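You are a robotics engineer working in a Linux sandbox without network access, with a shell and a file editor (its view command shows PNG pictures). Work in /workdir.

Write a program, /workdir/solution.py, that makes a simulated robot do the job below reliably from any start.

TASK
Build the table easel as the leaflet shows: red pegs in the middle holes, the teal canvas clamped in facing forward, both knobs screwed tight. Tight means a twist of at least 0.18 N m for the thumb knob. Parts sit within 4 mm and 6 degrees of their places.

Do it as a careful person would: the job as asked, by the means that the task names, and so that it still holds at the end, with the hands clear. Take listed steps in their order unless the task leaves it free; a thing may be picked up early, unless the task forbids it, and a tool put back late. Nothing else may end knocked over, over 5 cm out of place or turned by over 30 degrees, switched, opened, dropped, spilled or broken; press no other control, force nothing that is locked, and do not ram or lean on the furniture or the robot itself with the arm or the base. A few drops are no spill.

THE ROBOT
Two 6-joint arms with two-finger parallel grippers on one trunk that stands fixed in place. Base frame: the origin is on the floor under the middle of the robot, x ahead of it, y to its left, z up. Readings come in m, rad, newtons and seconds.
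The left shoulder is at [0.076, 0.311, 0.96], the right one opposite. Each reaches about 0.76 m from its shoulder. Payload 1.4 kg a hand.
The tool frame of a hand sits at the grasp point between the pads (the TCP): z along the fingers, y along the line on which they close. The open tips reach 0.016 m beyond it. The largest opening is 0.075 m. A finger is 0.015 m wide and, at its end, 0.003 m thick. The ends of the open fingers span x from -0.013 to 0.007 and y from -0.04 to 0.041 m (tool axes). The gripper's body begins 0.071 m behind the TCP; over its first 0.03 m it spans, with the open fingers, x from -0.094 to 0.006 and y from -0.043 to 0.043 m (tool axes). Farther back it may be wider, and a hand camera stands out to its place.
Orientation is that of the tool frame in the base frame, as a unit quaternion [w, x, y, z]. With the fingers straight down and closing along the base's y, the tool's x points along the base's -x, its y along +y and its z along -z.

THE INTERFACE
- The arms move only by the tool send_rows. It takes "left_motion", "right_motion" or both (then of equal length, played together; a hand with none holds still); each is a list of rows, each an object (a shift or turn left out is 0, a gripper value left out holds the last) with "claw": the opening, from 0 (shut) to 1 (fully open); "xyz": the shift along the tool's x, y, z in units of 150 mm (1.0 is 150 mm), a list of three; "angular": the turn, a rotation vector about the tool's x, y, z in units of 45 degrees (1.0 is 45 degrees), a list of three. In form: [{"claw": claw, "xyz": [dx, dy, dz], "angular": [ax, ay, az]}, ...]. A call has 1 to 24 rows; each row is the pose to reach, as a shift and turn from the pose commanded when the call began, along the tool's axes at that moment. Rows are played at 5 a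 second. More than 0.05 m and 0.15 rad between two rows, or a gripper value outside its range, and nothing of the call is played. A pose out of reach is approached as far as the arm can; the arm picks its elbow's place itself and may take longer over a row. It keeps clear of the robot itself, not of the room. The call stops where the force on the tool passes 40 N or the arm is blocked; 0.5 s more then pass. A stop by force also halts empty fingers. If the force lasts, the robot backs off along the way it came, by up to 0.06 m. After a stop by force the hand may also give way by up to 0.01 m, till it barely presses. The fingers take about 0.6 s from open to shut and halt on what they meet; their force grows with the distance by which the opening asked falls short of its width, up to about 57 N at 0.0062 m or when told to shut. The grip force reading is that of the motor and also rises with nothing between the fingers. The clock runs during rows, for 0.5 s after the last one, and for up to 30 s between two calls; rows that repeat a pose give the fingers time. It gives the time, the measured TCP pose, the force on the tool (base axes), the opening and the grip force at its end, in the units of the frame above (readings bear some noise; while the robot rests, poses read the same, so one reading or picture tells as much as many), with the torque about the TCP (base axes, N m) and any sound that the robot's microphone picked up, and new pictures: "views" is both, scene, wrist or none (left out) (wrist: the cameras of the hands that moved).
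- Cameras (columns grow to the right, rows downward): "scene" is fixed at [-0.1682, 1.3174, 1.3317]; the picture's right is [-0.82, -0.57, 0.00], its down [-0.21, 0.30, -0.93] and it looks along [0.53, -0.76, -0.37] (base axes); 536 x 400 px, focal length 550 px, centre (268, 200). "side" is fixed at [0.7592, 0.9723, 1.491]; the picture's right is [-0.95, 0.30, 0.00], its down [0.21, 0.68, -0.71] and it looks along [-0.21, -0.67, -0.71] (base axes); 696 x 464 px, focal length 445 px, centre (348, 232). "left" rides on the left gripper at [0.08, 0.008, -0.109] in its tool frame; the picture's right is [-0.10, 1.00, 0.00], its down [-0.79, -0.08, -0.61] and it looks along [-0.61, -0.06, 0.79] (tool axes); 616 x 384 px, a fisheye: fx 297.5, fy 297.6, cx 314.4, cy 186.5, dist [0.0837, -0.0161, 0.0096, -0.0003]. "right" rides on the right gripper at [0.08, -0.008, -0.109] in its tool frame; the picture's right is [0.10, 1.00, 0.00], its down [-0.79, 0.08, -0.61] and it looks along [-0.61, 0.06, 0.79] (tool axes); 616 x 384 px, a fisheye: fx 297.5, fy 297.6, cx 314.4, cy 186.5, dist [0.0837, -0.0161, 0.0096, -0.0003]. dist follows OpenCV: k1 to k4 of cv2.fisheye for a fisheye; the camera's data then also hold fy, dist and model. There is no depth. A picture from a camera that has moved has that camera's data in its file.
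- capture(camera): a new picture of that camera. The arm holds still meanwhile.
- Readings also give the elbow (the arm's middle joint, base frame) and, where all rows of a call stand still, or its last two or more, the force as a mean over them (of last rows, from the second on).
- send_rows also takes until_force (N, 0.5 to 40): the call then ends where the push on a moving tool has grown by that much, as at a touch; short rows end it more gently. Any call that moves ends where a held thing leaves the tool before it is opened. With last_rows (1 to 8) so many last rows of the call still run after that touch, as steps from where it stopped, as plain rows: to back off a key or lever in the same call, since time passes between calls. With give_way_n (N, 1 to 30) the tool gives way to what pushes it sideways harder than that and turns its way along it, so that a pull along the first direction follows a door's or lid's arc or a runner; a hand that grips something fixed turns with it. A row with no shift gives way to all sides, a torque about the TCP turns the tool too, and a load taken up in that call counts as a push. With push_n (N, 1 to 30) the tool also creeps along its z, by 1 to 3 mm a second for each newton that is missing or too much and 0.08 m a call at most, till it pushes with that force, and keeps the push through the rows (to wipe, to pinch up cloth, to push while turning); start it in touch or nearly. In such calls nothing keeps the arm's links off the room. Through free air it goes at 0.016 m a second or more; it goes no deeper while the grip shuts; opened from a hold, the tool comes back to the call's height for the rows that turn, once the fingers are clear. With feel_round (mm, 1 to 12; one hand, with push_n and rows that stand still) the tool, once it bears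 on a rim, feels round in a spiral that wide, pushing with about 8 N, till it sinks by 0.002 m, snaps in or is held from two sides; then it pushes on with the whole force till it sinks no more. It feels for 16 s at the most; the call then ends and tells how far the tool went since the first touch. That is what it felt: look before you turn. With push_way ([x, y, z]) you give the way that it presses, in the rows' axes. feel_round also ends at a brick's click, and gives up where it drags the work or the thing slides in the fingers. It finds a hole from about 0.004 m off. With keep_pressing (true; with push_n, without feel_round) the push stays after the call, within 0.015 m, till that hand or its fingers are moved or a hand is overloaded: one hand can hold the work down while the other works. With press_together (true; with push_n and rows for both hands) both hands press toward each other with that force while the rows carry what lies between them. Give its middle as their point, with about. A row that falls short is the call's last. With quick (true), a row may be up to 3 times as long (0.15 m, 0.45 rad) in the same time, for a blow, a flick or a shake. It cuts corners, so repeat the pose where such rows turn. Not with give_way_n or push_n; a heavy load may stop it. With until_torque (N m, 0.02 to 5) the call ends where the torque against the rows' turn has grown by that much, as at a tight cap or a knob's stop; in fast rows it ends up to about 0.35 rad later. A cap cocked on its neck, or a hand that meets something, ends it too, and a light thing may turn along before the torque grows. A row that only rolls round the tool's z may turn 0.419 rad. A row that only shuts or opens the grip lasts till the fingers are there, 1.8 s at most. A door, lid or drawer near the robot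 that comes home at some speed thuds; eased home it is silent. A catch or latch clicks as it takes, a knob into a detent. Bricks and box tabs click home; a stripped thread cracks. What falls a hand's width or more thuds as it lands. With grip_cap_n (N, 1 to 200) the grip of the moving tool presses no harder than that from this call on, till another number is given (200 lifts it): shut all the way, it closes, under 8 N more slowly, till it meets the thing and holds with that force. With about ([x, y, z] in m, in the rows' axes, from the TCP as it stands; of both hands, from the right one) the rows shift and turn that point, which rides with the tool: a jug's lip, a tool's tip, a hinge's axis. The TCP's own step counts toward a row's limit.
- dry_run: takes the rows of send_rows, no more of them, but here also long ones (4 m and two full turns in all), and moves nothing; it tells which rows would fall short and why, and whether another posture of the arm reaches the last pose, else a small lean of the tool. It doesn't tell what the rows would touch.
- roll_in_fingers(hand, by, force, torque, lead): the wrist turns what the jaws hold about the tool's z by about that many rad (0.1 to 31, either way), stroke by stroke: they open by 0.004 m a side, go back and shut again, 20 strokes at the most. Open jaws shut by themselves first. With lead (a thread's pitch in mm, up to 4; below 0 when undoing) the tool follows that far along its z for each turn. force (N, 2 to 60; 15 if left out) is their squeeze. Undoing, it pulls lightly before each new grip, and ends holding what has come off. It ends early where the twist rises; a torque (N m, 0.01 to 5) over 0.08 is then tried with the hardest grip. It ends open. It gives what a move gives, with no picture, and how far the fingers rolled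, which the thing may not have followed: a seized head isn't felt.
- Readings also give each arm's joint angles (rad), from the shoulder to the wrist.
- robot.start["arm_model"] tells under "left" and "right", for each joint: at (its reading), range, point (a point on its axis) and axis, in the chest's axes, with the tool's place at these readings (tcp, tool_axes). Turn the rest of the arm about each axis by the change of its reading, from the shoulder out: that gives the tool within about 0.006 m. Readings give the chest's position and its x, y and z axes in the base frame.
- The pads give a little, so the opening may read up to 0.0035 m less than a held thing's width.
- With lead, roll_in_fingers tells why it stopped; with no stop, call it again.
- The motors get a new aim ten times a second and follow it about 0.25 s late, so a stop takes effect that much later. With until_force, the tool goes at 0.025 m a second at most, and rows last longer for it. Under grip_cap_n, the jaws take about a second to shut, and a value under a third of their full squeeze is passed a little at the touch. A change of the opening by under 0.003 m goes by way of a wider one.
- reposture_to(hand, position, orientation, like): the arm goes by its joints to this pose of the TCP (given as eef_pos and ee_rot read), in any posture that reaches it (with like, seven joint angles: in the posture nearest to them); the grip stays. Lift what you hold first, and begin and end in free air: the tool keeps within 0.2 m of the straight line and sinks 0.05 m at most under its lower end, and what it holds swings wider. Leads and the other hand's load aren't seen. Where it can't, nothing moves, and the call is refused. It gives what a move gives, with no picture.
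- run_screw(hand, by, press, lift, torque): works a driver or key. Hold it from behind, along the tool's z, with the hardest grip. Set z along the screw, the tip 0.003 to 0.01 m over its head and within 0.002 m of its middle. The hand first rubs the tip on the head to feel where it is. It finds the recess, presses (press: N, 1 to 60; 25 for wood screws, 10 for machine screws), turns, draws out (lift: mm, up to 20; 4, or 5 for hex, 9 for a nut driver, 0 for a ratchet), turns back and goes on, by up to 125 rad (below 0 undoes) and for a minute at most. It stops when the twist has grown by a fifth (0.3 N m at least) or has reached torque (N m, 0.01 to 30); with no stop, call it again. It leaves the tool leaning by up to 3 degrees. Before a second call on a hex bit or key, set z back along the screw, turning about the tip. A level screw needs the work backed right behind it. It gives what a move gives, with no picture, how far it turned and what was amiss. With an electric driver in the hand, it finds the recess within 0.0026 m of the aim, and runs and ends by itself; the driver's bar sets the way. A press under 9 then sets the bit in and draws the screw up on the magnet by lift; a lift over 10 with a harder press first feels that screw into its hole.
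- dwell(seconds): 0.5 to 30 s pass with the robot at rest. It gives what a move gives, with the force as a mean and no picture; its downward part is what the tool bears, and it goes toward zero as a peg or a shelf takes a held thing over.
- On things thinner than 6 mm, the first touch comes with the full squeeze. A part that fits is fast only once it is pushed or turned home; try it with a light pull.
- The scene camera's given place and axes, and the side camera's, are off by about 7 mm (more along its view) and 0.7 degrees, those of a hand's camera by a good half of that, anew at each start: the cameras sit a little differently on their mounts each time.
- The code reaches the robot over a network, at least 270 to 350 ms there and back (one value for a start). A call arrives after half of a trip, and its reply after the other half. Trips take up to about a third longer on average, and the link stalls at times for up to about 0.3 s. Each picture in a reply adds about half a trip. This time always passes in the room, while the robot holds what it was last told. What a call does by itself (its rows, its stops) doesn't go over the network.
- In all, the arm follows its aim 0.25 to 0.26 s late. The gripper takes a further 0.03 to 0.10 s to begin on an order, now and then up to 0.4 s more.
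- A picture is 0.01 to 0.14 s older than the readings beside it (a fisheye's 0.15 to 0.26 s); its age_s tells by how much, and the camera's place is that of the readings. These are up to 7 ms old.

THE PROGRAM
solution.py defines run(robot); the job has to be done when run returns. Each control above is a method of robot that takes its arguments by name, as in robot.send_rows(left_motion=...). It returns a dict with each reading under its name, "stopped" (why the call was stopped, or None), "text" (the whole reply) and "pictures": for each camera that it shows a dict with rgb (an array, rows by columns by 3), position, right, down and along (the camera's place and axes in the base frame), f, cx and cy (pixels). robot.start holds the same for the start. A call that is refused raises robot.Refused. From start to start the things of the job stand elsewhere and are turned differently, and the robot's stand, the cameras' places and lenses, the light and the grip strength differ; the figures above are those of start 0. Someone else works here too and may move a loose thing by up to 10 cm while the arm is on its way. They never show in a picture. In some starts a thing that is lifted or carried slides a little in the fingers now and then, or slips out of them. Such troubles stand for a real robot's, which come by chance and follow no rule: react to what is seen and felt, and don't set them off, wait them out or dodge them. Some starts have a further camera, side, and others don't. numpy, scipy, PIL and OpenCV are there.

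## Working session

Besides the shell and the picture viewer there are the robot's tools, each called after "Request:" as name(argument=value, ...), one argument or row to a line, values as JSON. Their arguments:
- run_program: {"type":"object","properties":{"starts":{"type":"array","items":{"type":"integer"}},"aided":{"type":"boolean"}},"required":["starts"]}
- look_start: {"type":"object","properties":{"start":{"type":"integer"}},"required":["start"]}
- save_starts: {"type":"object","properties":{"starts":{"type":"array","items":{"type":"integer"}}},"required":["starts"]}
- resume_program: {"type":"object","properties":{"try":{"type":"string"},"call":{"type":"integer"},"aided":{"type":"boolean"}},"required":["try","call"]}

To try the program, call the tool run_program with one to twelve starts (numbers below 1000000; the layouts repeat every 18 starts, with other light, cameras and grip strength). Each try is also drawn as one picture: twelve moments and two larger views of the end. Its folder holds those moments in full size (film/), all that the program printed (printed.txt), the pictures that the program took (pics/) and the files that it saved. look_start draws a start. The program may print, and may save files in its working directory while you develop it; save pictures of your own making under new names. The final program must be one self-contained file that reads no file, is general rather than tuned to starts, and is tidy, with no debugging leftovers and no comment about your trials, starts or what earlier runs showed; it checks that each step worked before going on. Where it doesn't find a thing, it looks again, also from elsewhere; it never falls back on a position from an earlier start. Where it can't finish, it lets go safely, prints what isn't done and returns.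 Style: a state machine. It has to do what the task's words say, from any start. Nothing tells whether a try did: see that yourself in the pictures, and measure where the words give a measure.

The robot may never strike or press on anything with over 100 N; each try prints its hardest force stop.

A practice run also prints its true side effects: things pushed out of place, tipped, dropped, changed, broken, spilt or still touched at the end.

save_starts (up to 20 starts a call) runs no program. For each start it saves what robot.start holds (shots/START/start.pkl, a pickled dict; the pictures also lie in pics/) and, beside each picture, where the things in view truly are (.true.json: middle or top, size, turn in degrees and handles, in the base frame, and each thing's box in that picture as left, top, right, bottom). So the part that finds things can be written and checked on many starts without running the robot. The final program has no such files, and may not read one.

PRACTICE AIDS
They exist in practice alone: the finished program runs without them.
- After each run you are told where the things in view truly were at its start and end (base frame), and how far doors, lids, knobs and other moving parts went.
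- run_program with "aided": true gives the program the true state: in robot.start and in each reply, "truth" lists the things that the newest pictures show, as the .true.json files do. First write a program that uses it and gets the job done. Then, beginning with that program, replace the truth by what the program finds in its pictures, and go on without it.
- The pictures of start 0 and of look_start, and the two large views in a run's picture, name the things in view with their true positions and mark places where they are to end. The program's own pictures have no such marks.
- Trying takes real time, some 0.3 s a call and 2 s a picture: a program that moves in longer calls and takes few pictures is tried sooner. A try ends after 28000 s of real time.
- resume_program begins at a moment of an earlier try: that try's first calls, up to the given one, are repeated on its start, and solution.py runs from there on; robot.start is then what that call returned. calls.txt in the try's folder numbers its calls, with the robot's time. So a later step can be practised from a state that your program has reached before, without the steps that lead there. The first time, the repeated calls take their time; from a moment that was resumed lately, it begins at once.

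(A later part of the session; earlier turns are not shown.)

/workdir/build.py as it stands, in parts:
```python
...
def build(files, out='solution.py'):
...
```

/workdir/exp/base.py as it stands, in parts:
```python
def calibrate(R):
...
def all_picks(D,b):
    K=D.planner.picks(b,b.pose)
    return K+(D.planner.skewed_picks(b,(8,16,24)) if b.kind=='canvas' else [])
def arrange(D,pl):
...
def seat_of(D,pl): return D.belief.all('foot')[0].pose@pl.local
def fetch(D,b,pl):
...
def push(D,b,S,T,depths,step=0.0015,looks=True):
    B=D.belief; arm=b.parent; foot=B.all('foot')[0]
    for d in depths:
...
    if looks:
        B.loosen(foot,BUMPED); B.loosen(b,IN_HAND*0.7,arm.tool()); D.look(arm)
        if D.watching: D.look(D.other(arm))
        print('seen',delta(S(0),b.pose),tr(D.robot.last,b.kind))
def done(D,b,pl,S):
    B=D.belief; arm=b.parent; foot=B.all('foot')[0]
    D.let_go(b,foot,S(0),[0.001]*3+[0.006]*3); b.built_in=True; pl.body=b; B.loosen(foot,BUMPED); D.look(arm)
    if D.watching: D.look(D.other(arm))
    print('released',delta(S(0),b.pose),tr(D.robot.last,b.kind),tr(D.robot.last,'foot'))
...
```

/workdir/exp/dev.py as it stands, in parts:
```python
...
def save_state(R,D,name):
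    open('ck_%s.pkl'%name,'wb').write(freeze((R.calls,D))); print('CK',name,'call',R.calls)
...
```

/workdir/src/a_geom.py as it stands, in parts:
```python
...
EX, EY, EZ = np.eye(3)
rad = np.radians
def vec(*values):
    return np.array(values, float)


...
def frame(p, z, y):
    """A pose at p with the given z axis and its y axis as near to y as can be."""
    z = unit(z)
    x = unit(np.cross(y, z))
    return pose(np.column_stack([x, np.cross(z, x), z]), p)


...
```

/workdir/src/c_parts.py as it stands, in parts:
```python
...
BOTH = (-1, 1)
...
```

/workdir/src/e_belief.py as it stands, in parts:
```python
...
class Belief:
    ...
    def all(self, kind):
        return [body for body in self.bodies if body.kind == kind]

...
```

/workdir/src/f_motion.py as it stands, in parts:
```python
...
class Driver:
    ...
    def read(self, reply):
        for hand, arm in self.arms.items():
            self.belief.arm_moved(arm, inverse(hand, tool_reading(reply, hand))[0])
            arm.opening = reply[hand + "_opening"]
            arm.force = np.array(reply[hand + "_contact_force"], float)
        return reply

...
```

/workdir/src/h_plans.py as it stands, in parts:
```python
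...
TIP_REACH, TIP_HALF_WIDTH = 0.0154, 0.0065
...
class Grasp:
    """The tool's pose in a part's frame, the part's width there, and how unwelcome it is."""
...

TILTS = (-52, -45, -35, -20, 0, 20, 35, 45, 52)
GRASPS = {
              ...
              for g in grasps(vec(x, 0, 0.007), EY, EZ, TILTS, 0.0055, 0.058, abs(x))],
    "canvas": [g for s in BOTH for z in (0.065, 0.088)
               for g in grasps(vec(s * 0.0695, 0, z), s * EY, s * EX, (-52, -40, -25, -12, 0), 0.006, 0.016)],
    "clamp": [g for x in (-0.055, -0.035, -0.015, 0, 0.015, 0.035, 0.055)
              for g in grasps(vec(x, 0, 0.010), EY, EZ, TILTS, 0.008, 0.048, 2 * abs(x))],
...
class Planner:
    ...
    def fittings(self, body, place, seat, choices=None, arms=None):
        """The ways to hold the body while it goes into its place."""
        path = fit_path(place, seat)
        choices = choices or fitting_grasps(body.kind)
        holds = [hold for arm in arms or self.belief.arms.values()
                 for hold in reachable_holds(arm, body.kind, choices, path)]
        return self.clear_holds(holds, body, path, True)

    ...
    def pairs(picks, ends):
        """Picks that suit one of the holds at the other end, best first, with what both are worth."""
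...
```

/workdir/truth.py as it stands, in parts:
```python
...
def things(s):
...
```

```bash
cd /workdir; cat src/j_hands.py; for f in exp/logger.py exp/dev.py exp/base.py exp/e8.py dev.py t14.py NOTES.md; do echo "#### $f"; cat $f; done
```

```text
from i_stand import *

# ---------------------------------------------------------------- handling parts

ON_TABLE = vec(0.002, 0.002, 2e-4, 1e-3, 1e-3, 0.02)
IN_HAND = vec(0.0015, 0.0005, 0.0015, 0.012, 0.03, 0.012)
BUMPED = vec(0.001, 0.001, 0, 0, 0, 0.008)


def laid_flat(body, T):
    """The pose nearest to T in which the body lies on the table."""
    lying = LYING[body.kind]
    options = [T @ spin @ inv(lying) for spin in SPINS[body.kind]]
    best = max(options, key=lambda option: option[2, 2])
    level = turn(EZ, np.arctan2(best[1, 0] - best[0, 1], best[0, 0] + best[1, 1])) @ lying
    offset = apply(T, body.shape.middle) - apply(level, body.shape.middle)
    return moved(level, vec(offset[0], offset[1], TABLE_Z))


class Hands(Driver):
    """Looks at parts, picks them up, sets them down and fits them."""

    def look(self, arm):
        view = self.picture(arm)
        belief = self.belief
        fits = belief.observe(view, sorted(belief.bodies, key=lambda b: (b.kind != "foot", -b.shape.radius)))
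        self.seen(arm, view, fits)
        return fits

    def seen(self, arm, view, fits):
        pass

    def park(self, arm):
        if joint_way(arm.q, parked(arm)) > 0.03:
            self.travel(arm, parked(arm))

    def go(self, arm, T, **options):
        """Travel to a pose of the tool; the other arm makes way if it has to."""
        q = arm.solve(T)[0]
        alone = Room(arm, FULL_OPENING, [], other=self.other(arm))
        if alone.gaps(np.linspace(arm.q, q, 12), True).min() < FAR:
            self.park(self.other(arm))
        self.travel(arm, q, **options)

    def withdraw(self, arm):
        """Take the empty hand straight away from the things between and beside its fingers."""
        T, room, best = arm.tool(), self.room(arm), None
        x, z = T[:3, 0], T[:3, 2]
        for way in (EZ, EZ - z, -z, x - z, -x - z, x, -x, 0.4 * x - z, -0.4 * x - z):
            for length in (0.03, 0.05):
                goal = moved(T, unit(way) * length)
                Q, spare = arm.solve(np.array([blend(T, goal, s) for s in np.linspace(0, 1, 8)]))
                gaps = room.gaps(Q, True)
                worth = (min(room.gaps(Q[-1])[0], 0.02) + 3 * min(gaps.min() - min(gaps[0], 0.004), 0)
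                         + 0.1 * min(spare.min() - 0.03, 0) - 0.05 * length)
                if best is None or worth > best[0]:
                    best = worth, goal
        self.line(arm, best[1], 0.05)

    def widest_opening(self, hold, T):
        """How far the jaws may open for a grasp with the tool at T."""
        q = hold.arm.solve(T)[0]
        options = [hold.opening(side) for side in (0.013, 0.010, 0.007)]
        gaps = [min(self.room(hold.arm, opening=o).gaps(q, True)[0], 0.008) for o in options]
        return options[np.argmax(gaps)]

    def grip(self, body, hold):
        """Take hold of a body where it is."""
        arm, belief = hold.arm, self.belief
        belief.loosen(body, ON_TABLE * vec(1, 1, 0, 0, 0, 1))
        self.go(arm, moved(body.pose @ hold.T, LIFT * EZ), opening=self.widest_opening(hold, body.pose @ hold.T))
        self.look(arm)
        self.glide(arm, moved(body.pose @ hold.T, 0.014 * EZ), 0.004)
        self.look(arm)
        for _ in range(3):
            self.glide(arm, body.pose @ hold.T, 0.003)
            miss = apart(arm.tool(), body.pose @ hold.T)[0]
            if miss < 0.0018:
                break
        self.jaws_to(arm, 0.0)
        print("  grip miss", delta(body.pose @ hold.T, arm.tool()), "opening", arm.opening)
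        if not -0.004 < arm.opening - hold.grasp.width < 0.002:
            raise Trouble(f"the jaws shut to {arm.opening * 1000:.0f} mm on the {body.kind}")
        slid = (inv(body.pose @ hold.T) @ arm.tool())[:3, 3] * vec(1, 0, 1)
        belief.put(body, arm, arm.tool() @ inv(hold.grasp.T @ shift(*slid)), np.zeros(6))
        belief.loosen(body, IN_HAND, arm.tool())

    def pick(self, body, hold):
        self.grip(body, hold)
        before = body.local
        self.line(hold.arm, moved(hold.arm.tool(), LIFT * EZ))
        self.look(hold.arm)
        print("  in hand change", delta(before, body.local))

    def as_held(self, body):
        """The grasp in which the body now truly sits."""
        return [Grasp(inv(body.local), body.parent.opening + 0.001, 0.0)]

    def let_go(self, body, parent, T, doubt):
        arm = body.parent
        self.relax(arm)
        self.jaws_to(arm, opening_for(arm.opening, 0.007))
        self.belief.put(body, parent, T, doubt)
        self.withdraw(arm)

    def set_down(self, body, spot):
        arm = body.parent
        holds = self.planner.picks(body, spot, self.as_held(body), [arm])
        if not holds:
            raise Trouble(f"the {body.kind} cannot be set down as it is held")
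        T = spot @ holds[0].T
        self.go(arm, moved(T, 0.03 * EZ), speed=0.15)
        self.look(arm)
        self.glide(arm, moved(T, 0.008 * EZ), 0.004)
        self.glide(arm, moved(T, -0.003 * EZ), 0.002, -EZ)
        self.let_go(body, None, laid_flat(body, body.pose), ON_TABLE)
        self.look(arm)

    def watch(self, arm, points, bodies, lines):
        """Bring the arm's camera to a good look at two bodies, clear of the other arm's way."""
        other = self.other(arm)
        room = self.room(arm)
        room.obstacles += [(shape, T) for T in lines for shape in (jaws(40), PALM, CAMERA)]
        held = self.belief.held(other)
        room.obstacles += [(held.shape, T @ held.local) for T in lines]
        for q in best_vantages(self.belief, arm, other, points, bodies, room)[:4]:
            try:
                self.travel(arm, q, opening=FULL_OPENING)
                return True
            except Trouble:
                pass
        return False

    def drag(self, body, arm, T, way):
        """Press the shut fingertips on the body, with the tool at T, and draw it along the table."""
        touch = inv(body.pose) @ T
        self.go(arm, moved(T, 0.035 * EZ), opening=0.0)
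        self.look(arm)
        T = body.pose @ touch
        self.glide(arm, moved(T, 0.008 * EZ), 0.004)
        self.glide(arm, moved(T, 0.004 * EZ))
        self.glide(arm, moved(T, -0.002 * EZ), against=-EZ)
        Q = self.straight(arm, T, moved(T, way), 3 + int(norm(way) / 0.003))
        lead = give(arm, Q, -4 * EZ + 2 * unit(way), TIP_REACH * EZ)
        self.play(arm, (Q + lead)[[0, 0, *range(len(Q)), -1]])
        print("  dragged", (arm.tool()[:3, 3] - T[:3, 3]) * 1e3, way * 1e3, arm.force)
        self.relax(arm)
        self.line(arm, moved(arm.tool(), 0.035 * EZ))

    def slide(self, foot, hold, path):
        """Take hold of the easel's foot and slide it along the table through these poses."""
        arm = hold.arm
        self.park(self.other(arm))
        self.grip(foot, hold)
        for T in path[1:] + path[-1:]:
            self.follow(arm, self.straight(arm, arm.tool(arm.aim), T @ hold.T, 4), 0.06)
            arm.bias = arm.bias + 0.7 * np.clip(arm.aim - arm.q, -0.04, 0.04)
            print("  slid", delta(T, foot.pose), arm.bias * 1e3)
        self.let_go(foot, None, laid_flat(foot, foot.pose), ON_TABLE * vec(2, 2, 1, 1, 1, 2))
        self.look(arm)
        print("  easel at", delta(path[-1], foot.pose))
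#### exp/logger.py
import pickle, time as _time
class Logged:
    def __init__(self, robot):
        self._r=robot; self.calls=0; self.start=robot.start; self.Refused=robot.Refused; self.log=[('start',{},self._slim(robot.start))]
    def _slim(self, r):
        if not isinstance(r,dict): return r
        d=dict(r)
        d['pictures']={k:{**{a:b for a,b in v.items() if a!='rgb'},'png':cv2.imencode('.png',np.ascontiguousarray(v['rgb'][:,:,::-1]))[1].tobytes()} for k,v in (r.get('pictures') or {}).items()}
        return d
    def __getattr__(self, name):
        f=getattr(self._r,name)
        def g(**kw):
            self.calls+=1
            try: r=f(**kw)
            except self.Refused as e:
                self.log.append((name,kw,'REFUSED '+str(e))); print('REFUSED',name,e); raise
            self.log.append((name,kw,self._slim(r))); self.last=r
            return r
        return g
    def note(self, what, data): self.log.append(('note',{'what':what},data))
    def dump(self): pickle.dump(self.log,open('log.pkl','wb'))
#### exp/dev.py
import pickle, time as _time, os, traceback
KIND={'easel foot':'foot','easel upright':'upright','stop peg':'peg','palette cup':'cup','easel ledge':'ledge','teal canvas':'canvas','canvas clamp':'clamp','head rail':'rail','thumb knob':'knob','peg block':'peg block','canvas block':'canvas block','easel leaflet':'leaflet'}
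def true_pose(x):
    c=x['centre'];y=rad(x['yaw']);k=KIND[x['name']]
    if k=='upright': return flat(c[0],c[1],0.747,y)@turn(EX,-np.pi/2)@shift(0,0,-0.1335)@turn(EZ,np.pi)
    if k=='peg': return flat(*c,y)@turn(EX,rad(x['tilt']))@shift(0,0,0.002)
    return flat(c[0],c[1],x['foot_top_z'][0],y)
def down(h,p,tilt,roll=0.0,yaw=0.0):
    d=np.array(p)-arm_base(h); a=np.arctan2(d[1],d[0])+rad(yaw)
    return pose(rotation(EZ*a)@rotation(-EY*rad(tilt))@TOOL_DOWN@rotation(EZ*rad(roll)),p)
def run(robot):
    R=Logged(robot)
    np.set_printoptions(precision=1,suppress=True,linewidth=200,formatter={'float':lambda x:'%6.1f'%x})
    try: main(R)
    except Exception: print(traceback.format_exc())
    finally: R.dump()
#STATE
import io
class _P(pickle.Pickler):
    def persistent_id(self,o):
        if isinstance(o,Shape): return ('shape',[k for k,v in SHAPES.items() if v is o][0])
        if isinstance(o,View): return ('none',0)
        if type(o).__name__=='Logged': return ('robot',0)
        if isinstance(o,type) and o.__name__ in globals() and globals()[o.__name__] is o: return ('class',o.__name__)
class _U(pickle.Unpickler):
    robot=None
    def persistent_load(self,p): return {'shape':lambda:SHAPES[p[1]],'robot':lambda:self.robot,'class':lambda:globals()[p[1]],'none':lambda:None}[p[0]]()
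def freeze(o): f=io.BytesIO(); _P(f).dump(o); return f.getvalue()
def thaw(b,R=None): u=_U(io.BytesIO(b)); u.robot=R; return u.load()
def save_state(R,D,name):
    open('ck_%s.pkl'%name,'wb').write(freeze((R.calls,D))); print('CK',name,'call',R.calls)
def load_state(R,path):
    R.calls,D=thaw(open('/workdir/runs/'+path+'.pkl','rb').read(),R); return D
def show(F): return ' '.join('%s %.2f/%d'%(b.kind[:3],f.quality,f.lines) for b,f in F.items() if f.lines>4)
def delta(A,B_):
    E=inv(A)@B_; return np.r_[E[:3,3]*1e3,np.degrees(rotvec(E))]
def tr(r,name): return [(x['centre'],x['yaw'],x['tilt']) for x in r.get('truth',[]) if KIND[x['name']]==name]
def _seen(self,arm,view,fits):
    print('  look',arm.hand[0],self.robot.calls,show(fits)); self.robot.note('state',(self.robot.calls,freeze(self.belief)))
Hands.seen=_seen
#### exp/base.py
def calibrate(R):
    D=Hands(R); B=D.belief; D.planner=Planner(B); L,Rr=D.arms['left'],D.arms['right']
    th={(x['name'],tuple(x['centre'])):x for x in R.start['truth']}
    V=[View(h,R.start['pictures'][h],a.mount,a.table_colour) for h,a in D.arms.items()]
    for v in V: B.seat_camera(v)
    for a in (Rr,L):
        D.park(D.other(a))
        for q in SURVEY[a.hand]:
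            D.travel(a,rad(q)); V.append(D.picture(a)); th.update({(x['name'],tuple(x['centre'])):x for x in R.last['truth']})
    for x in th.values(): B.add(KIND[x['name']],true_pose(x),[0.001,0.001,2e-4,1e-3,1e-3,0.01] if 'leaf' not in x['name'] else [0.005,0.005,2e-3,0.02,1e-3,0.02])
    print(len(th),'things')
    qs={h:a.q for h,a in D.arms.items()}
    order=sorted(B.bodies,key=lambda b:-b.shape.radius if b.kind!='foot' else -1)
    for v in V:
        o=D.other(D.arms[v.hand]); o.q=parked(o); print(show(B.observe(v,order)))
    B.table=table_outline(B,V)
    for h,a in D.arms.items(): B.arm_moved(a,qs[h])
    D.steps=leaflet_steps()
    return D
def all_picks(D,b):
    K=D.planner.picks(b,b.pose)
    return K+(D.planner.skewed_picks(b,(8,16,24)) if b.kind=='canvas' else [])
def arrange(D,pl):
    B=D.belief; foot=B.all('foot')[0]; places=sum(D.steps,[]); todo=[pl]+[p for p in places if p.body is None and p is not pl]; reaches=[]; t=_time.process_time()
    for p in todo:
        tools=fitting_tools(p,places[:places.index(p)]); tools={a:tools for a in D.arms.values()}
        if p.kind=='canvas':
            K={(h.arm,h.grasp) for h in all_picks(D,B.all('canvas')[0])}; tools={a:[x for x in tools[a] if (a,x[0]) in K] for a in tools}
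        reaches.append(Reach(D.arms.values(),tools))
    t1=_time.process_time(); st=Stands(B,foot); way=st.best(reaches,[]); print('arrange',len(way),way[-1]*vec(1e3,1e3,57.3),np.array([r.at(*way[-1:].T)[0] for r in reaches])*10,[b.kind for b in st.in_the_way(way)],'t %.1f %.1f'%(t1-t,_time.process_time()-t1))
    path=[flat(x,y,TABLE_Z,yaw) for x,y,yaw in way]
    while len(path)>1:
        h,n=sliding_hold(D.planner,foot,path); print(' hold',h.arm.hand,GRASPS['foot'].index(h.grasp),n); D.slide(foot,h,path[:n]); path=path[n-1:]
def seat_of(D,pl): return D.belief.all('foot')[0].pose@pl.local
def fetch(D,b,pl):
    P=D.planner
    for _ in range(3):
        F=P.fittings(b,pl,seat_of(D,pl)); K=all_picks(D,b); pr=P.pairs(K,F); print('fetch',b.kind,len(F),len(K),pr and (pr[0][0],pr[0][1].arm.hand,GRASPS[b.kind].index(pr[0][1].grasp)))
        if pr and pr[0][0]>0.8: break
        s=P.stopover(b,K,F)
        if pr and (not s or s[0]<pr[0][0]+0.2): break
        print(' stop',s[0],s[2][:3,3]*1e3); D.pick(b,s[1][1]); D.set_down(b,s[2])
    D.pick(b,pr[0][1])
def approach(D,b,pl,gap=0.006,watch=True):
    B=D.belief; arm=b.parent; foot=B.all('foot')[0]; o=D.other(arm)
    H=D.planner.fittings(b,pl,seat_of(D,pl),D.as_held(b),[arm]); spin=H[0].spin
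    S=lambda d:off(seat_of(D,pl)@spin,d); T=lambda d:S(d)@inv(b.local)
    D.go(arm,T(pl.entry+HOVER),speed=0.12); B.loosen(b,IN_HAND*0.5,arm.tool()); D.look(arm)
    pts=[apply(S(pl.entry),vec(x,0,-0.02*(b.kind=='peg'))) for x in ((-POST_X,POST_X) if b.kind in('ledge','clamp','rail') else (0,))]
    D.watching=watch and D.watch(o,pts,[b,foot if b.kind=='upright' else min(B.all('upright'),key=lambda u:norm(u.middle-pts[0]))],[T(d) for d in (0,pl.entry/2,pl.entry)])
    if D.watching: D.look(o)
    for k in range(4):
        D.glide(arm,T(pl.entry+gap)); print('pred',delta(S(pl.entry),b.pose),'bias',arm.bias*1e3)
        if k in(0,1):
            D.look(arm)
            if D.watching: D.look(o)
            print('seen',delta(S(pl.entry),b.pose))
        if k and norm(delta(S(0),b.pose)[:2])<0.6: break
    return S,T
def push(D,b,S,T,depths,step=0.0015,looks=True):
    B=D.belief; arm=b.parent; foot=B.all('foot')[0]
    for d in depths:
        lag=D.glide(arm,T(d),step,-S(0)[:3,2]); print('pushed %.0f'%(d*1e3),delta(S(0),b.pose),arm.force,'bias',arm.bias*1e3,[l for l in D.robot.last['text'].split('\n') if 'ound' in l])
    if looks:
        B.loosen(foot,BUMPED); B.loosen(b,IN_HAND*0.7,arm.tool()); D.look(arm)
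        if D.watching: D.look(D.other(arm))
        print('seen',delta(S(0),b.pose),tr(D.robot.last,b.kind))
def done(D,b,pl,S):
    B=D.belief; arm=b.parent; foot=B.all('foot')[0]
    D.let_go(b,foot,S(0),[0.001]*3+[0.006]*3); b.built_in=True; pl.body=b; B.loosen(foot,BUMPED); D.look(arm)
    if D.watching: D.look(D.other(arm))
    print('released',delta(S(0),b.pose),tr(D.robot.last,b.kind),tr(D.robot.last,'foot'))
def retrack(D,arm,b):
    "dev only: take the truth"
    r=D.robot.capture(camera=arm.hand); x=min([x for x in r['truth'] if KIND[x['name']]==b.kind],key=lambda x:norm(np.array(x['centre'])-b.middle))
    print('truth',x['centre'],x['yaw'],x['tilt'],'moved',(np.array(x['centre'])-b.middle)*1e3); D.belief.put(b,None,true_pose(x),ON_TABLE)
#### exp/e8.py
def main(R):
    D=calibrate(R); B=D.belief; save_state(R,D,'cal')
    for k,pl in enumerate(D.steps[0]):
        b=min([u for u in B.all('upright') if not u.built_in],key=lambda u:u.middle[1])
        pl=D.steps[0][1-k]
        fetch(D,b,pl); S,T=approach(D,b,pl); push(D,b,S,T,[pl.entry-0.008,-0.004]); push(D,b,S,T,[-0.018],0.003); done(D,b,pl,S); save_state(R,D,'u%d'%k)
    move_easel(D,flat(0.47,0.23,0.74,rad(-25)),0.02); save_state(R,D,'moved')
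#### dev.py
# offline helpers that work with the real modules
import sys; sys.path.insert(0,'/workdir/src')
from lg import *
import glob,os
for _f in sorted(glob.glob('/workdir/src/*.py')): exec('from %s import *'%os.path.basename(_f)[:-3])
from truth import things
import time
KIND={'easel foot':'foot','easel upright':'upright','stop peg':'peg','palette cup':'cup','easel ledge':'ledge','teal canvas':'canvas','canvas clamp':'clamp','head rail':'rail','thumb knob':'knob','peg block':'peg block','canvas block':'canvas block','easel leaflet':'leaflet'}
def true_pose(x):
    c=x['centre'];y=rad(x['yaw']);k=KIND[x['name']]
    if k=='upright': return flat(c[0],c[1],0.747,y)@turn(EX,-np.pi/2)@shift(0,0,-0.1335)
    if k=='peg': return flat(*c,y)@turn(EX,PEGSIGN*rad(x['tilt']))@shift(0,0,0.002)
    return flat(c[0],c[1],x['foot_top_z'][0],y)
PEGSIGN=-1
def pic(p): return {**p,'rgb':img(p)[:,:,::-1]} if 'png' in p else p
def overlay(B,view,s=2,bodies=None,box=None,gamma=0.75,fingers=False,none=False):
    im=cv2.resize((255*(view.image[:,:,::-1]/255).clip(0,1)**gamma).astype(np.uint8),None,fx=s,fy=s,interpolation=cv2.INTER_CUBIC)
    C=B.camera(view); eye=C[:3,3]
    items=[(b.shape,b.pose,B.scenery(b)) for b in (bodies or B.bodies)]
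    if none: items=[]
    if fingers: items+=[(sh,T,[]) for sh,T in B.arms[view.hand].gripper()]
    for sh,T,oth in items:
        k,P,_,_=sh.edges_seen_from(apply(inv(T),eye)); P=P[~sh.hides(apply(inv(T),eye),sh.points[k],-0.0003)]; P=apply(T,P); P=P[~hidden(eye,P,oth,0)]
        Pc=apply(inv(C),P); Pc=Pc[Pc[:,2]>0.01]
        for u in (view.project(Pc)+.5)*s-.5:
            if 0<=u[0]<im.shape[1]-1 and 0<=u[1]<im.shape[0]-1: cv2.circle(im,(int(round(u[0])),int(round(u[1]))),1 if s>2.5 else 0,(255,255,0),-1)
    if box: im=im[int(box[1]*s):int(box[3]*s),int(box[0]*s):int(box[2]*s)]
    return im
def start_belief(r):
    B=Belief({h:inv(meas(r,h))@camera_pose(r['pictures'][h]) for h in HANDS})
    for h in HANDS: B.arms[h].q=inverse(h,meas(r,h))[0]
    return B
def view_of(B,h,p):
    a=B.arms[h]; v=View(h,pic(p),a.mount,a.table_colour); a.table_colour=v.table_colour; return v
exec(open('/workdir/exp/dev.py').read())
def looks(run):
    """(call index, hand, picture, belief after the look)"""
    out=[]; last=None
    for name,kw,r in load(run):
        if name=='capture': last=(kw['camera'],r['pictures'][kw['camera']])
        if name=='note' and kw['what']=='state' and last: out.append((r[0],*last,r[1])); last=None
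    return out
def scene_at(item):
    n,h,p,st=item; B=thaw(st); return B,view_of(B,h,p)
def film(run,calls,s=1.25,cols=2,out='tmp/a.png',box=None,raw=False):
    ims=[]
    for it in looks(run):
        if it[0] in calls:
            B,v=scene_at(it); bx=box[it[0]] if isinstance(box,dict) else box
            im=np.ascontiguousarray(overlay(B,v,s,box=bx,none=raw))
            cv2.putText(im,'%d %s'%(it[0],it[1]),(5,20),0,0.6,(0,255,255),2); ims.append(im)
    sheet(ims,cols,out)
#### t14.py
from dev import *
exec(open('exp/base.py').read())
D=thaw(open('runs/010_start0/ck_u1.pkl','rb').read())[1]; B=D.belief
def fake(foot,h,path): foot.local=path[-1]
D.slide=fake
c=B.all('canvas')[0]; print([(h.arm.hand[0],GRASPS['canvas'].index(h.grasp),round(h.skew*57),round(float(h.worth),2)) for h in all_picks(D,c)][:12])
places=sum(D.steps,[]); print([GRASPS['canvas'].index(t[0]) for t in fitting_tools(places[5],places[:5])])
arrange(D,D.steps[1][0])
#### NOTES.md
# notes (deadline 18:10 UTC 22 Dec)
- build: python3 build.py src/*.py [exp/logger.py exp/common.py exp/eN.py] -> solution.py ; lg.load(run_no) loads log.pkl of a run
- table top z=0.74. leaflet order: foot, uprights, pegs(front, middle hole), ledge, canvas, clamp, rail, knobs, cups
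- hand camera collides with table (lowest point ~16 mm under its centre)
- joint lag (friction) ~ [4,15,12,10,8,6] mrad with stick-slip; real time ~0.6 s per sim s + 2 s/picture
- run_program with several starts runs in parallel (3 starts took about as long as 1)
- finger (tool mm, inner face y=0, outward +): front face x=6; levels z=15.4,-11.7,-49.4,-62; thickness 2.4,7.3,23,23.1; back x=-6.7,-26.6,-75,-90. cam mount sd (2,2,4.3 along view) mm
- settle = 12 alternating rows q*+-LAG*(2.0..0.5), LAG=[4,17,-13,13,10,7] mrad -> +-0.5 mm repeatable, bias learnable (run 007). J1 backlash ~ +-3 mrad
```

View /workdir/start0/pics/000_side.png

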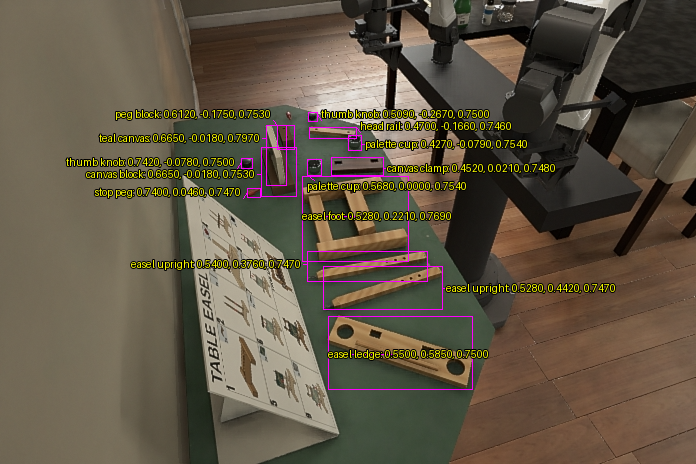

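```bash
cd /workdir; cat truth.py lg.py build.py; ls runs shots; python3 - <<'E'
from truth import things
for x in things(5): print({k:v for k,v in x.items() if k not in('box',)})
E
```

```text
import json
def things(s):
    th={}
    for cam in ['scene','side','left','right']:
        try: t=json.load(open(f'/workdir/shots/{s}/pics/000_{cam}.true.json'))
        except FileNotFoundError: continue
        for i,x in enumerate(t['things']):
            th[(x['name'],tuple(x['centre']))]=x
    return list(th.values())
import pickle, cv2, numpy as np, glob, sys
def load(run):
    if isinstance(run,int) or run.isdigit(): run=glob.glob('/workdir/runs/%03d_*'%int(run))[0]
    log=pickle.load(open(run+'/log.pkl','rb'))
    return log
def img(p): return cv2.imdecode(np.frombuffer(p['png'],np.uint8),1)
def pics(log):
    out=[]
    for i,(n,kw,r) in enumerate(log):
        if isinstance(r,dict) and 'pictures' in r:
            for c,p in r['pictures'].items(): out.append((i,c,p))
    return out
def sheet(ims,cols,out,size=None):
    if size: ims=[cv2.resize(i,size,interpolation=cv2.INTER_CUBIC) for i in ims]
    ims=list(ims)
    while len(ims)%cols: ims.append(np.zeros_like(ims[0]))
    cv2.imwrite(out,np.vstack([np.hstack(ims[i:i+cols]) for i in range(0,len(ims),cols)]))
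sys.path.insert(0,'/workdir/src')
from a_geom import *
def meas(r,h):
    q=r[h+'_ee_rot']; return pose(Rotation.from_quat([*q[1:],q[0]]).as_matrix(),r[h+'_eef_pos'])
def commands(log):
    cmd={h:meas(log[0][2],h) for h in HANDS}
    for i,(n,kw,r) in enumerate(log):
        if isinstance(r,str): continue
        if n=='reposture_to':
            h=kw['hand'];q=kw['orientation'];cmd[h]=pose(Rotation.from_quat([*q[1:],q[0]]).as_matrix(),kw['position'])
        elif n=='send_rows':
            h=[k for k in kw if 'motion' in k][0][:-7]; row=kw[h+'_motion'][-1]
            cmd[h]=cmd[h]@pose(rotation(np.array(row.get('angular',[0,0,0]))*np.pi/4),np.array(row.get('xyz',[0,0,0]))*0.15)
        else: continue
        yield i,h,cmd[h],r
np.set_printoptions(precision=1,suppress=True,linewidth=200,formatter={'float':lambda x:'%6.1f'%x})
def plot(series,w=220,h=220,title=''):
    im=np.full((h,w,3),255,np.uint8)
    X=np.concatenate([np.asarray(s[0],float) for s in series]);Y=np.concatenate([np.asarray(s[1],float) for s in series])
    x0,x1,y0,y1=X.min(),X.max()+1e-9,Y.min(),Y.max()+1e-9
    cols=[(200,0,0),(0,0,220),(0,150,0),(0,0,0),(200,0,200),(0,160,200)]
    for k,(x,y) in enumerate(series):
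        p=np.c_[10+(np.asarray(x)-x0)/(x1-x0)*(w-20),h-10-(np.asarray(y)-y0)/(y1-y0)*(h-30)].astype(np.int32)
        cv2.polylines(im,[p],False,cols[k%6],1,cv2.LINE_AA)
        for q in p: cv2.circle(im,tuple(map(int,q)),1,cols[k%6],-1)
    cv2.putText(im,'%s y %.1f..%.1f'%(title,y0,y1),(2,12),0,0.4,(0,0,0))
    cv2.rectangle(im,(0,0),(w-1,h-1),(180,180,180))
    return im

def joints_from_reading(hand, reading):
    q, s = np.array(reading, float), SIDE[hand]
    return vec(-s * q[0], q[1], q[3], q[4], s * (q[5] - np.pi / 2), s * q[6])
import sys, re
def build(files, out='solution.py'):
    txt=''
    for f in files:
        s=open(f).read()
        s=re.sub(r'^from [a-z]_\w+ import \*\n','',s,flags=re.M)
        txt+=s.strip('\n')+'\n\n\n'
    open(out,'w').write(txt.rstrip('\n')+'\n')
    compile(txt,out,'exec')
    print('built',len(txt.splitlines()),'lines')
if __name__=='__main__': build(sys.argv[1:])
runs:
002_start0
003_start0
004_start4
005_start0
005_start18
005_start36
006_start4
007_start1
008_start0
009_start0
009_start18
009_start36
009_start54
010_start0

shots:
0
1
10
11
12
13
14
15
16
17
2
3
4
5
6
7
8
9
{'name': 'easel foot', 'centre': [0.511, 0.158, 0.769], 'size': [0.226, 0.205, 0.059], 'yaw': -88.0, 'tilt': 0, 'foot_top_z': [0.74, 0.799]}
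{'name': 'easel upright', 'centre': [0.474, 0.339, 0.747], 'size': [0.02, 0.014, 0.267], 'yaw': -97.0, 'tilt': 90, 'foot_top_z': [0.74, 0.754]}
{'name': 'stop peg', 'centre': [0.534, -0.037, 0.747], 'size': [0.014, 0.014, 0.036], 'yaw': 66.0, 'tilt': 90, 'foot_top_z': [0.74, 0.754]}
{'name': 'palette cup', 'centre': [0.429, -0.203, 0.754], 'size': [0.038, 0.038, 0.028], 'yaw': 31.0, 'tilt': 0, 'foot_top_z': [0.74, 0.768]}
{'name': 'easel upright', 'centre': [0.47, 0.418, 0.747], 'size': [0.02, 0.014, 0.267], 'yaw': -96.0, 'tilt': 90, 'foot_top_z': [0.74, 0.754]}
{'name': 'stop peg', 'centre': [0.62, -0.239, 0.747], 'size': [0.014, 0.014, 0.036], 'yaw': 166.0, 'tilt': 90, 'foot_top_z': [0.74, 0.754]}
{'name': 'palette cup', 'centre': [0.614, -0.312, 0.754], 'size': [0.038, 0.038, 0.028], 'yaw': -18.0, 'tilt': 0, 'foot_top_z': [0.74, 0.768]}
{'name': 'easel ledge', 'centre': [0.47, 0.512, 0.75], 'size': [0.262, 0.058, 0.02], 'yaw': -7.0, 'tilt': 0, 'foot_top_z': [0.74, 0.76]}
{'name': 'teal canvas', 'centre': [0.664, -0.067, 0.797], 'size': [0.152, 0.016, 0.102], 'yaw': -112.0, 'tilt': 0, 'foot_top_z': [0.746, 0.848]}
{'name': 'canvas clamp', 'centre': [0.416, -0.015, 0.749], 'size': [0.14, 0.048, 0.017], 'yaw': -11.0, 'tilt': 0, 'foot_top_z': [0.74, 0.757]}
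{'name': 'head rail', 'centre': [0.514, -0.116, 0.746], 'size': [0.14, 0.022, 0.012], 'yaw': 175.0, 'tilt': 0, 'foot_top_z': [0.74, 0.752]}
{'name': 'thumb knob', 'centre': [0.391, -0.113, 0.75], 'size': [0.028, 0.028, 0.02], 'yaw': -3.0, 'tilt': 0, 'foot_top_z': [0.74, 0.76]}
{'name': 'thumb knob', 'centre': [0.351, -0.165, 0.75], 'size': [0.028, 0.028, 0.02], 'yaw': -51.0, 'tilt': 0, 'foot_top_z': [0.74, 0.76]}
{'name': 'peg block', 'centre': [0.562, -0.225, 0.753], 'size': [0.084, 0.032, 0.026], 'yaw': -90.0, 'tilt': 0, 'foot_top_z': [0.74, 0.766]}
{'name': 'canvas block', 'centre': [0.664, -0.067, 0.753], 'size': [0.176, 0.06, 0.026], 'yaw': -112.0, 'tilt': 0, 'foot_top_z': [0.74, 0.766]}
```

```bash
cd /workdir; export OMP_NUM_THREADS=1 OPENBLAS_NUM_THREADS=1
python3 - <<'E'
s=open('src/h_plans.py').read()
old=s[s.index('    "canvas": [g for s in BOTH'):s.index('    "clamp": [g for x')]
new='''    "canvas": [g for tilt in (0, 15, 30, 45, 60, 75, 90) for z in (0.06, 0.086)[tilt > 45:]
               for g in edge_grasps(rad(tilt), z)],
'''
s=s.replace(old,new)
s=s.replace('''TILTS = (-52''','''def edge_grasps(tilt, height):
    """Grasps of the canvas by the strips that stand out beside the uprights."""
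    found = []
    for side, s in itertools.product(BOTH, BOTH):
        z = vec(-side * np.cos(tilt), 0, -np.sin(tilt))
        tip = vec(side * (0.0635 + TIP_HALF_WIDTH * np.sin(tilt)), 0, height)
        found.append(Grasp(frame(tip - TIP_REACH * z, z, s * EY), 0.016, 0.03 * tilt))
    return found


TILTS = (-52''')
open('src/h_plans.py','w').write(s)
s=open('dev.py').read()
s=s.replace("import time\n","import time\nimport time as _time\n")
open('dev.py','w').write(s)
s=open('t14.py').read()
s=s.replace("from dev import *","from dev import *\nimport time as _time")
open('t14.py','w').write(s)
E
time python3 t14.py
```

```text
[('r', 18, -24, 0.63), ('r', 22, -24, 0.62)]
[12, 13, 14, 15, 16, 17, 18, 19, 20, 21, 22, 23, 24, 27, 28, 29, 30, 31, 32, 35, 36, 39, 40, 43]
arrange 9 [ 529.8  190.1 -174.1] [   9.9    9.8    9.1    9.8    9.2    9.8   -2.0   -2.0   -2.0    9.9] [] t 8.5 0.7
 hold left 72 9
real	0m11.130s
user	0m10.572s
sys	0m0.551s
```

```bash
cd /workdir; export OMP_NUM_THREADS=1 OPENBLAS_NUM_THREADS=1
cat >> exp/base.py <<'E'
def install(D,pl,name):
    B=D.belief; P=D.planner; free=[b for b in B.all(pl.kind) if not b.built_in]
    F=P.fittings(free[0],pl,seat_of(D,pl)); print('==',name,'t',D.robot.last.get('time_s'),len(F),F and F[0].worth)
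    if not F or F[0].worth<0.35 or pl.kind=='canvas' and not P.pairs(all_picks(D,free[0]),F):
        arrange(D,pl); save_state(D.robot,D,'pre_'+name); F=P.fittings(free[0],pl,seat_of(D,pl))
    b=max(free,key=lambda b:(P.pairs(all_picks(D,b),F)+[(0,)])[0][0])
    fetch(D,b,pl); save_state(D.robot,D,'got_'+name); S,T=approach(D,b,pl); save_state(D.robot,D,'at_'+name)
    return b,S,T
def sequence(R,D,first,last):
    places=sum(D.steps,[])
    for k in range(first,last):
        pl=places[k]; name=pl.kind+str(k); b,S,T=install(D,pl,name)
        if pl.kind=='upright': push(D,b,S,T,[pl.entry-0.008]); push(D,b,S,T,[0.0])
        if pl.kind=='peg': push(D,b,S,T,[pl.entry-0.007]); push(D,b,S,T,[0.0,-0.003])
        if pl.kind in('ledge','clamp'):
            push(D,b,S,T,[pl.entry-0.018],0.003); push(D,b,S,T,[pl.entry-0.045]); push(D,b,S,T,list(np.linspace(pl.entry-0.045,0,2+int(pl.entry/0.05))[1:])+[-0.003],0.003)
        if pl.kind in('rail','cup','canvas'): push(D,b,S,T,[pl.entry-0.006]); push(D,b,S,T,[-0.002])
        done(D,b,pl,S); save_state(R,D,name)
E
cat > exp/e9.py <<'E'
def main(R):
    D=calibrate(R); save_state(R,D,'cal')
    sequence(R,D,0,8)
E
cat > b.sh <<'E'
#!/bin/bash
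cd /workdir; python3 build.py src/*.py exp/logger.py exp/dev.py exp/base.py exp/$1.py
E
chmod +x b.sh; ./b.sh e9
```

```text
built 1977 lines
```

Request:
run_program(
  starts=[5,10],
  aided=true,
)

```text
start 5: the program ran to its end; ended at 145 s after 66 calls; force stops 0; side effects: none; picture: runs/011_start5/film.png
truly, at the start (base frame, m): easel foot middle [0.511, 0.158, 0.769], turned -88.0 degrees; easel upright middle [0.474, 0.339, 0.747], turned -97.0 degrees; stop peg middle [0.534, -0.037, 0.747], turned 66.0 degrees; palette cup middle [0.429, -0.203, 0.754], turned 31.0 degrees; easel upright middle [0.47, 0.418, 0.747], turned -96.0 degrees; stop peg middle [0.62, -0.239, 0.747], turned 166.0 degrees; palette cup middle [0.614, -0.312, 0.754], turned -18.0 degrees; easel ledge middle [0.47, 0.512, 0.75], turned -7.0 degrees; teal canvas middle [0.664, -0.067, 0.797], turned -112.0 degrees; canvas clamp middle [0.416, -0.015, 0.749], turned -11.0 degrees; head rail middle [0.514, -0.116, 0.746], turned 175.0 degrees; thumb knob middle [0.391, -0.113, 0.75], turned -3.0 degrees; thumb knob middle [0.351, -0.165, 0.75], turned -51.0 degrees; peg block middle [0.562, -0.225, 0.753], turned -90.0 degrees; canvas block middle [0.664, -0.067, 0.753], turned -112.0 degrees
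truly, at the end (base frame, m): easel foot middle [0.51, 0.158, 0.769], turned -88.0 degrees; easel upright middle [0.534, 0.209, 0.916], turned -88.0 degrees; stop peg middle [0.534, -0.037, 0.747], turned 66.0 degrees; palette cup middle [0.429, -0.203, 0.754], turned 31.0 degrees; easel upright middle [0.458, 0.322, 0.747], turned -88.0 degrees; stop peg middle [0.62, -0.239, 0.747], turned 166.0 degrees; palette cup middle [0.614, -0.312, 0.754], turned -18.0 degrees; easel ledge middle [0.47, 0.512, 0.75], turned -7.0 degrees; teal canvas middle [0.664, -0.067, 0.797], turned -112.0 degrees; canvas clamp middle [0.416, -0.015, 0.749], turned -11.0 degrees; head rail middle [0.514, -0.116, 0.746], turned 175.0 degrees; thumb knob middle [0.391, -0.113, 0.75], turned -3.0 degrees; thumb knob middle [0.351, -0.165, 0.75], turned -51.0 degrees; easel leaflet middle [0.759, 0.442, 0.873], turned -86.0 degrees
n 0.48/72 peg 0.74/6
  look r 48 foo 0.95/200 lea 0.65/77 led 0.94/49 upr 0.86/95 upr 0.97/45 can 0.91/25 cla 1.00/125 rai 1.00/80 peg 0.96/29 peg 0.81/11 peg 0.96/6
seen [   0.6   -0.7   32.1   -0.5   -0.1   -0.1] [([0.522, 0.209, 0.924], -87.0, 12), ([0.47, 0.418, 0.747], -96.0, 90)]
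pushed 0 [  -1.9  -13.9   25.8   -4.1    0.4    0.5] [  -0.2    0.9    2.8] bias [   3.6  -39.3  -27.9   53.2  -18.9    8.1] []
  look l 51 foo 0.87/77 lea 0.78/127 led 1.00/9 upr 0.90/118 can 0.85/12 can 0.44/63
  look r 52 foo 0.94/203 lea 0.58/76 led 1.00/11 upr 0.89/105 upr 0.93/49 can 0.94/23 cla 1.00/125 rai 0.99/80 peg 0.97/29 peg 0.81/11 peg 0.89/6
seen [   0.5   -0.2   26.6    5.0    0.1    0.9] [([0.533, 0.209, 0.916], -87.0, 17), ([0.47, 0.418, 0.747], -96.0, 90)]
  look l 56 foo 0.84/74 lea 0.79/143 led 1.00/13 upr 0.72/165 can 0.94/32 can 0.60/53 rai 0.68/6 peg 0.77/20
  look r 57 foo 0.95/205 lea 0.63/105 led 1.00/21 upr 0.19/128 upr 0.94/48 can 0.95/24 cla 1.00/125 rai 0.98/80 peg 0.96/29 peg 0.84/11 peg 0.96/6
released [  -0.0   -3.3    0.9    0.7    0.3    0.1] [([0.533, 0.209, 0.916], -88.0, 17), ([0.47, 0.418, 0.747], -96.0, 90)] [([0.51, 0.158, 0.769], -88.0, 0)]
CK upright0 call 57
== upright1 t None 25 0.9881053056310785
fetch upright 25 15 (np.float64(1.3644927053942626), 'left', 19)
  look l 60 foo 0.82/95 lea 0.50/36 led 0.15/113 upr 0.20/30 upr 0.00/167 can 0.88/32 can 0.54/31 rai 0.75/10 peg 0.89/6
  look l 62 foo 0.76/88 lea 0.54/32 led 0.13/122 upr 0.18/20 upr 0.00/155 can 0.84/21 can 0.71/11
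  grip miss [  -0.9    1.0   -1.8   -0.2   -0.1   -0.0] opening 0.0
Traceback (most recent call last):
  File "solution.py", line 1848, in run
    try: main(R)
         ~~~~^^^
  File "solution.py", line 1975, in main
    sequence(R,D,0,8)
    ~~~~~~~~^^^^^^^^^
  File "solution.py", line 1964, in sequence
    pl=places[k]; name=pl.kind+str(k); b,S,T=install(D,pl,name)
                                             ~~~~~~~^^^^^^^^^^^
  File "solution.py", line 1959, in install
    fetch(D,b,pl); save_state(D.robot,D,'got_'+name); S,T=approach(D,b,pl); save_state(D.robot,D,'at_'+name)
    ~~~~~^^^^^^^^
  File "solution.py", line 1919, in fetch
    D.pick(b,pr[0][1])
    ~~~~~~^^^^^^^^^^^^
  File "solution.py", line 1737, in pick
    self.grip(body, hold)
    ~~~~~~~~~^^^^^^^^^^^^
  File "solution.py", line 1731, in grip
    raise Trouble(f"the jaws shut to {arm.opening * 1000:.0f} mm on the {body.kind}")
<run_path>.Trouble: the jaws shut to 0 mm on the upright

start 10: the program ran to its end; ended at 72 s after 34 calls; force stops 0; side effects: none; picture: runs/011_start10/film.png
truly, at the start (base frame, m): easel foot middle [0.529, 0.32, 0.769], turned -100.0 degrees; easel upright middle [0.477, 0.499, 0.747], turned -87.0 degrees; stop peg middle [0.491, -0.034, 0.747], turned -61.0 degrees; palette cup middle [0.685, 0.135, 0.754], turned 105.0 degrees; easel upright middle [0.468, 0.579, 0.747], turned -86.0 degrees; stop peg middle [0.369, -0.067, 0.747], turned -52.0 degrees; palette cup middle [0.529, 0.096, 0.754], turned -116.0 degrees; easel ledge middle [0.457, 0.699, 0.75], turned -158.0 degrees; teal canvas middle [0.615, 0.082, 0.797], turned -90.0 degrees; canvas clamp middle [0.387, 0.09, 0.748], turned -179.0 degrees; head rail middle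 [0.759, -0.102, 0.746], turned -154.0 degrees; thumb knob middle [0.694, 0.031, 0.75], turned -59.0 degrees; thumb knob middle [0.438, -0.044, 0.75], turned -27.0 degrees; canvas block middle [0.615, 0.082, 0.753], turned -90.0 degrees
truly, at the end (base frame, m): easel foot middle [0.529, 0.32, 0.769], turned -100.0 degrees; easel upright middle [0.472, 0.497, 0.747], turned -88.0 degrees; stop peg middle [0.491, -0.034, 0.747], turned -61.0 degrees; palette cup middle [0.685, 0.135, 0.754], turned 105.0 degrees; easel upright middle [0.468, 0.579, 0.747], turned -86.0 degrees; stop peg middle [0.369, -0.067, 0.747], turned -52.0 degrees; palette cup middle [0.529, 0.096, 0.754], turned -116.0 degrees; easel ledge middle [0.457, 0.699, 0.75], turned -158.0 degrees; teal canvas middle [0.615, 0.082, 0.797], turned -90.0 degrees; canvas clamp middle [0.387, 0.09, 0.748], turned -179.0 degrees; head rail middle [0.759, -0.102, 0.746], turned -154.0 degrees; thumb knob middle [0.694, 0.031, 0.75], turned -59.0 degrees; thumb knob middle [0.438, -0.044, 0.75], turned -27.0 degrees; easel leaflet middle [0.765, 0.612, 0.873], turned -89.0 degrees
 cla 0.78/6 peg 0.92/44 cup 0.46/24 peg 0.94/16 peg 0.95/22 kno 0.86/26
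foo 0.83/90 lea 0.74/45 led 0.91/29 upr 0.84/37 upr 0.88/36 cla 0.94/73 rai 0.97/15 peg 0.83/20 peg 0.92/14
foo 0.89/103 lea 0.72/84 led 0.97/92 upr 0.90/87 upr 0.92/85 can 0.90/33 can 0.92/31 cla 0.91/94 peg 0.90/14 cup 0.40/24 peg 0.77/14 peg 0.82/16 kno 0.86/20
foo 0.96/129 lea 0.72/92 upr 0.79/42 upr 0.79/24 can 0.94/57 can 0.89/55 cla 0.98/30 rai 0.97/19 peg 0.91/47 cup 0.35/32 peg 0.93/20 kno 0.81/31
foo 0.98/95 lea 0.67/34 can 0.90/58 can 0.93/54 cla 0.90/112 rai 0.96/42 peg 0.68/4 cup 0.38/18 cup 0.44/29 peg 0.96/6 peg 0.88/16 kno 0.65/18
foo 0.94/154 lea 0.77/29 led 0.89/5 upr 0.87/78 upr 0.93/36 can 0.97/48 can 0.93/54 rai 0.97/16 cup 0.55/11 cup 0.54/20
foo 0.93/158 lea 0.82/99 led 0.76/71 upr 0.95/80 upr 0.73/58 can 0.92/37 can 0.91/42 rai 0.90/20 cup 0.61/16 cup 0.49/26
foo 0.92/112 lea 0.80/62 led 0.95/147 upr 0.95/91 upr 0.97/57 can 0.88/25 can 0.79/17 cla 0.87/71 rai 0.64/11 peg 0.90/26 cup 0.53/19 peg 0.72/12 peg 0.72/13 kno 0.66/15
CK cal call 26
== upright0 t None 12 0.9920373195854805
fetch upright 12 13 (np.float64(1.3533822822923145), 'left', 19)
  look l 28 foo 0.82/110 lea 0.61/40 led 0.34/160 upr 1.00/163 upr 1.00/129 can 0.92/14 can 0.76/27 cup 0.62/16 cup 0.26/9
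  look l 30 foo 0.82/98 lea 0.55/35 led 0.96/107 upr 1.00/168 upr 0.99/125 can 0.73/6 can 0.66/22 cup 0.60/16
  grip miss [  -0.1    0.2   -0.8   -0.2   -0.1   -0.0] opening 0.019
  look l 34 foo 0.83/119 lea 0.56/39 led 0.97/141 upr 0.45/107 upr 1.00/153 can 0.89/13 can 0.73/25 cup 0.67/16 cup 0.19/6
  in hand change [   0.0    0.0    0.0    0.0    0.0    0.0]
CK got_upright0 call 34
Traceback (most recent call last):
  File "solution.py", line 1848, in run
    try: main(R)
         ~~~~^^^
  File "solution.py", line 1975, in main
    sequence(R,D,0,8)
    ~~~~~~~~^^^^^^^^^
  File "solution.py", line 1964, in sequence
    pl=places[k]; name=pl.kind+str(k); b,S,T=install(D,pl,name)
                                             ~~~~~~~^^^^^^^^^^^
  File "solution.py", line 1959, in install
    fetch(D,b,pl); save_state(D.robot,D,'got_'+name); S,T=approach(D,b,pl); save_state(D.robot,D,'at_'+name)
                                                          ~~~~~~~~^^^^^^^^
  File "solution.py", line 1922, in approach
    H=D.planner.fittings(b,pl,seat_of(D,pl),D.as_held(b),[arm]); spin=H[0].spin
                                                                      ~^^^
IndexError: list index out of range
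```

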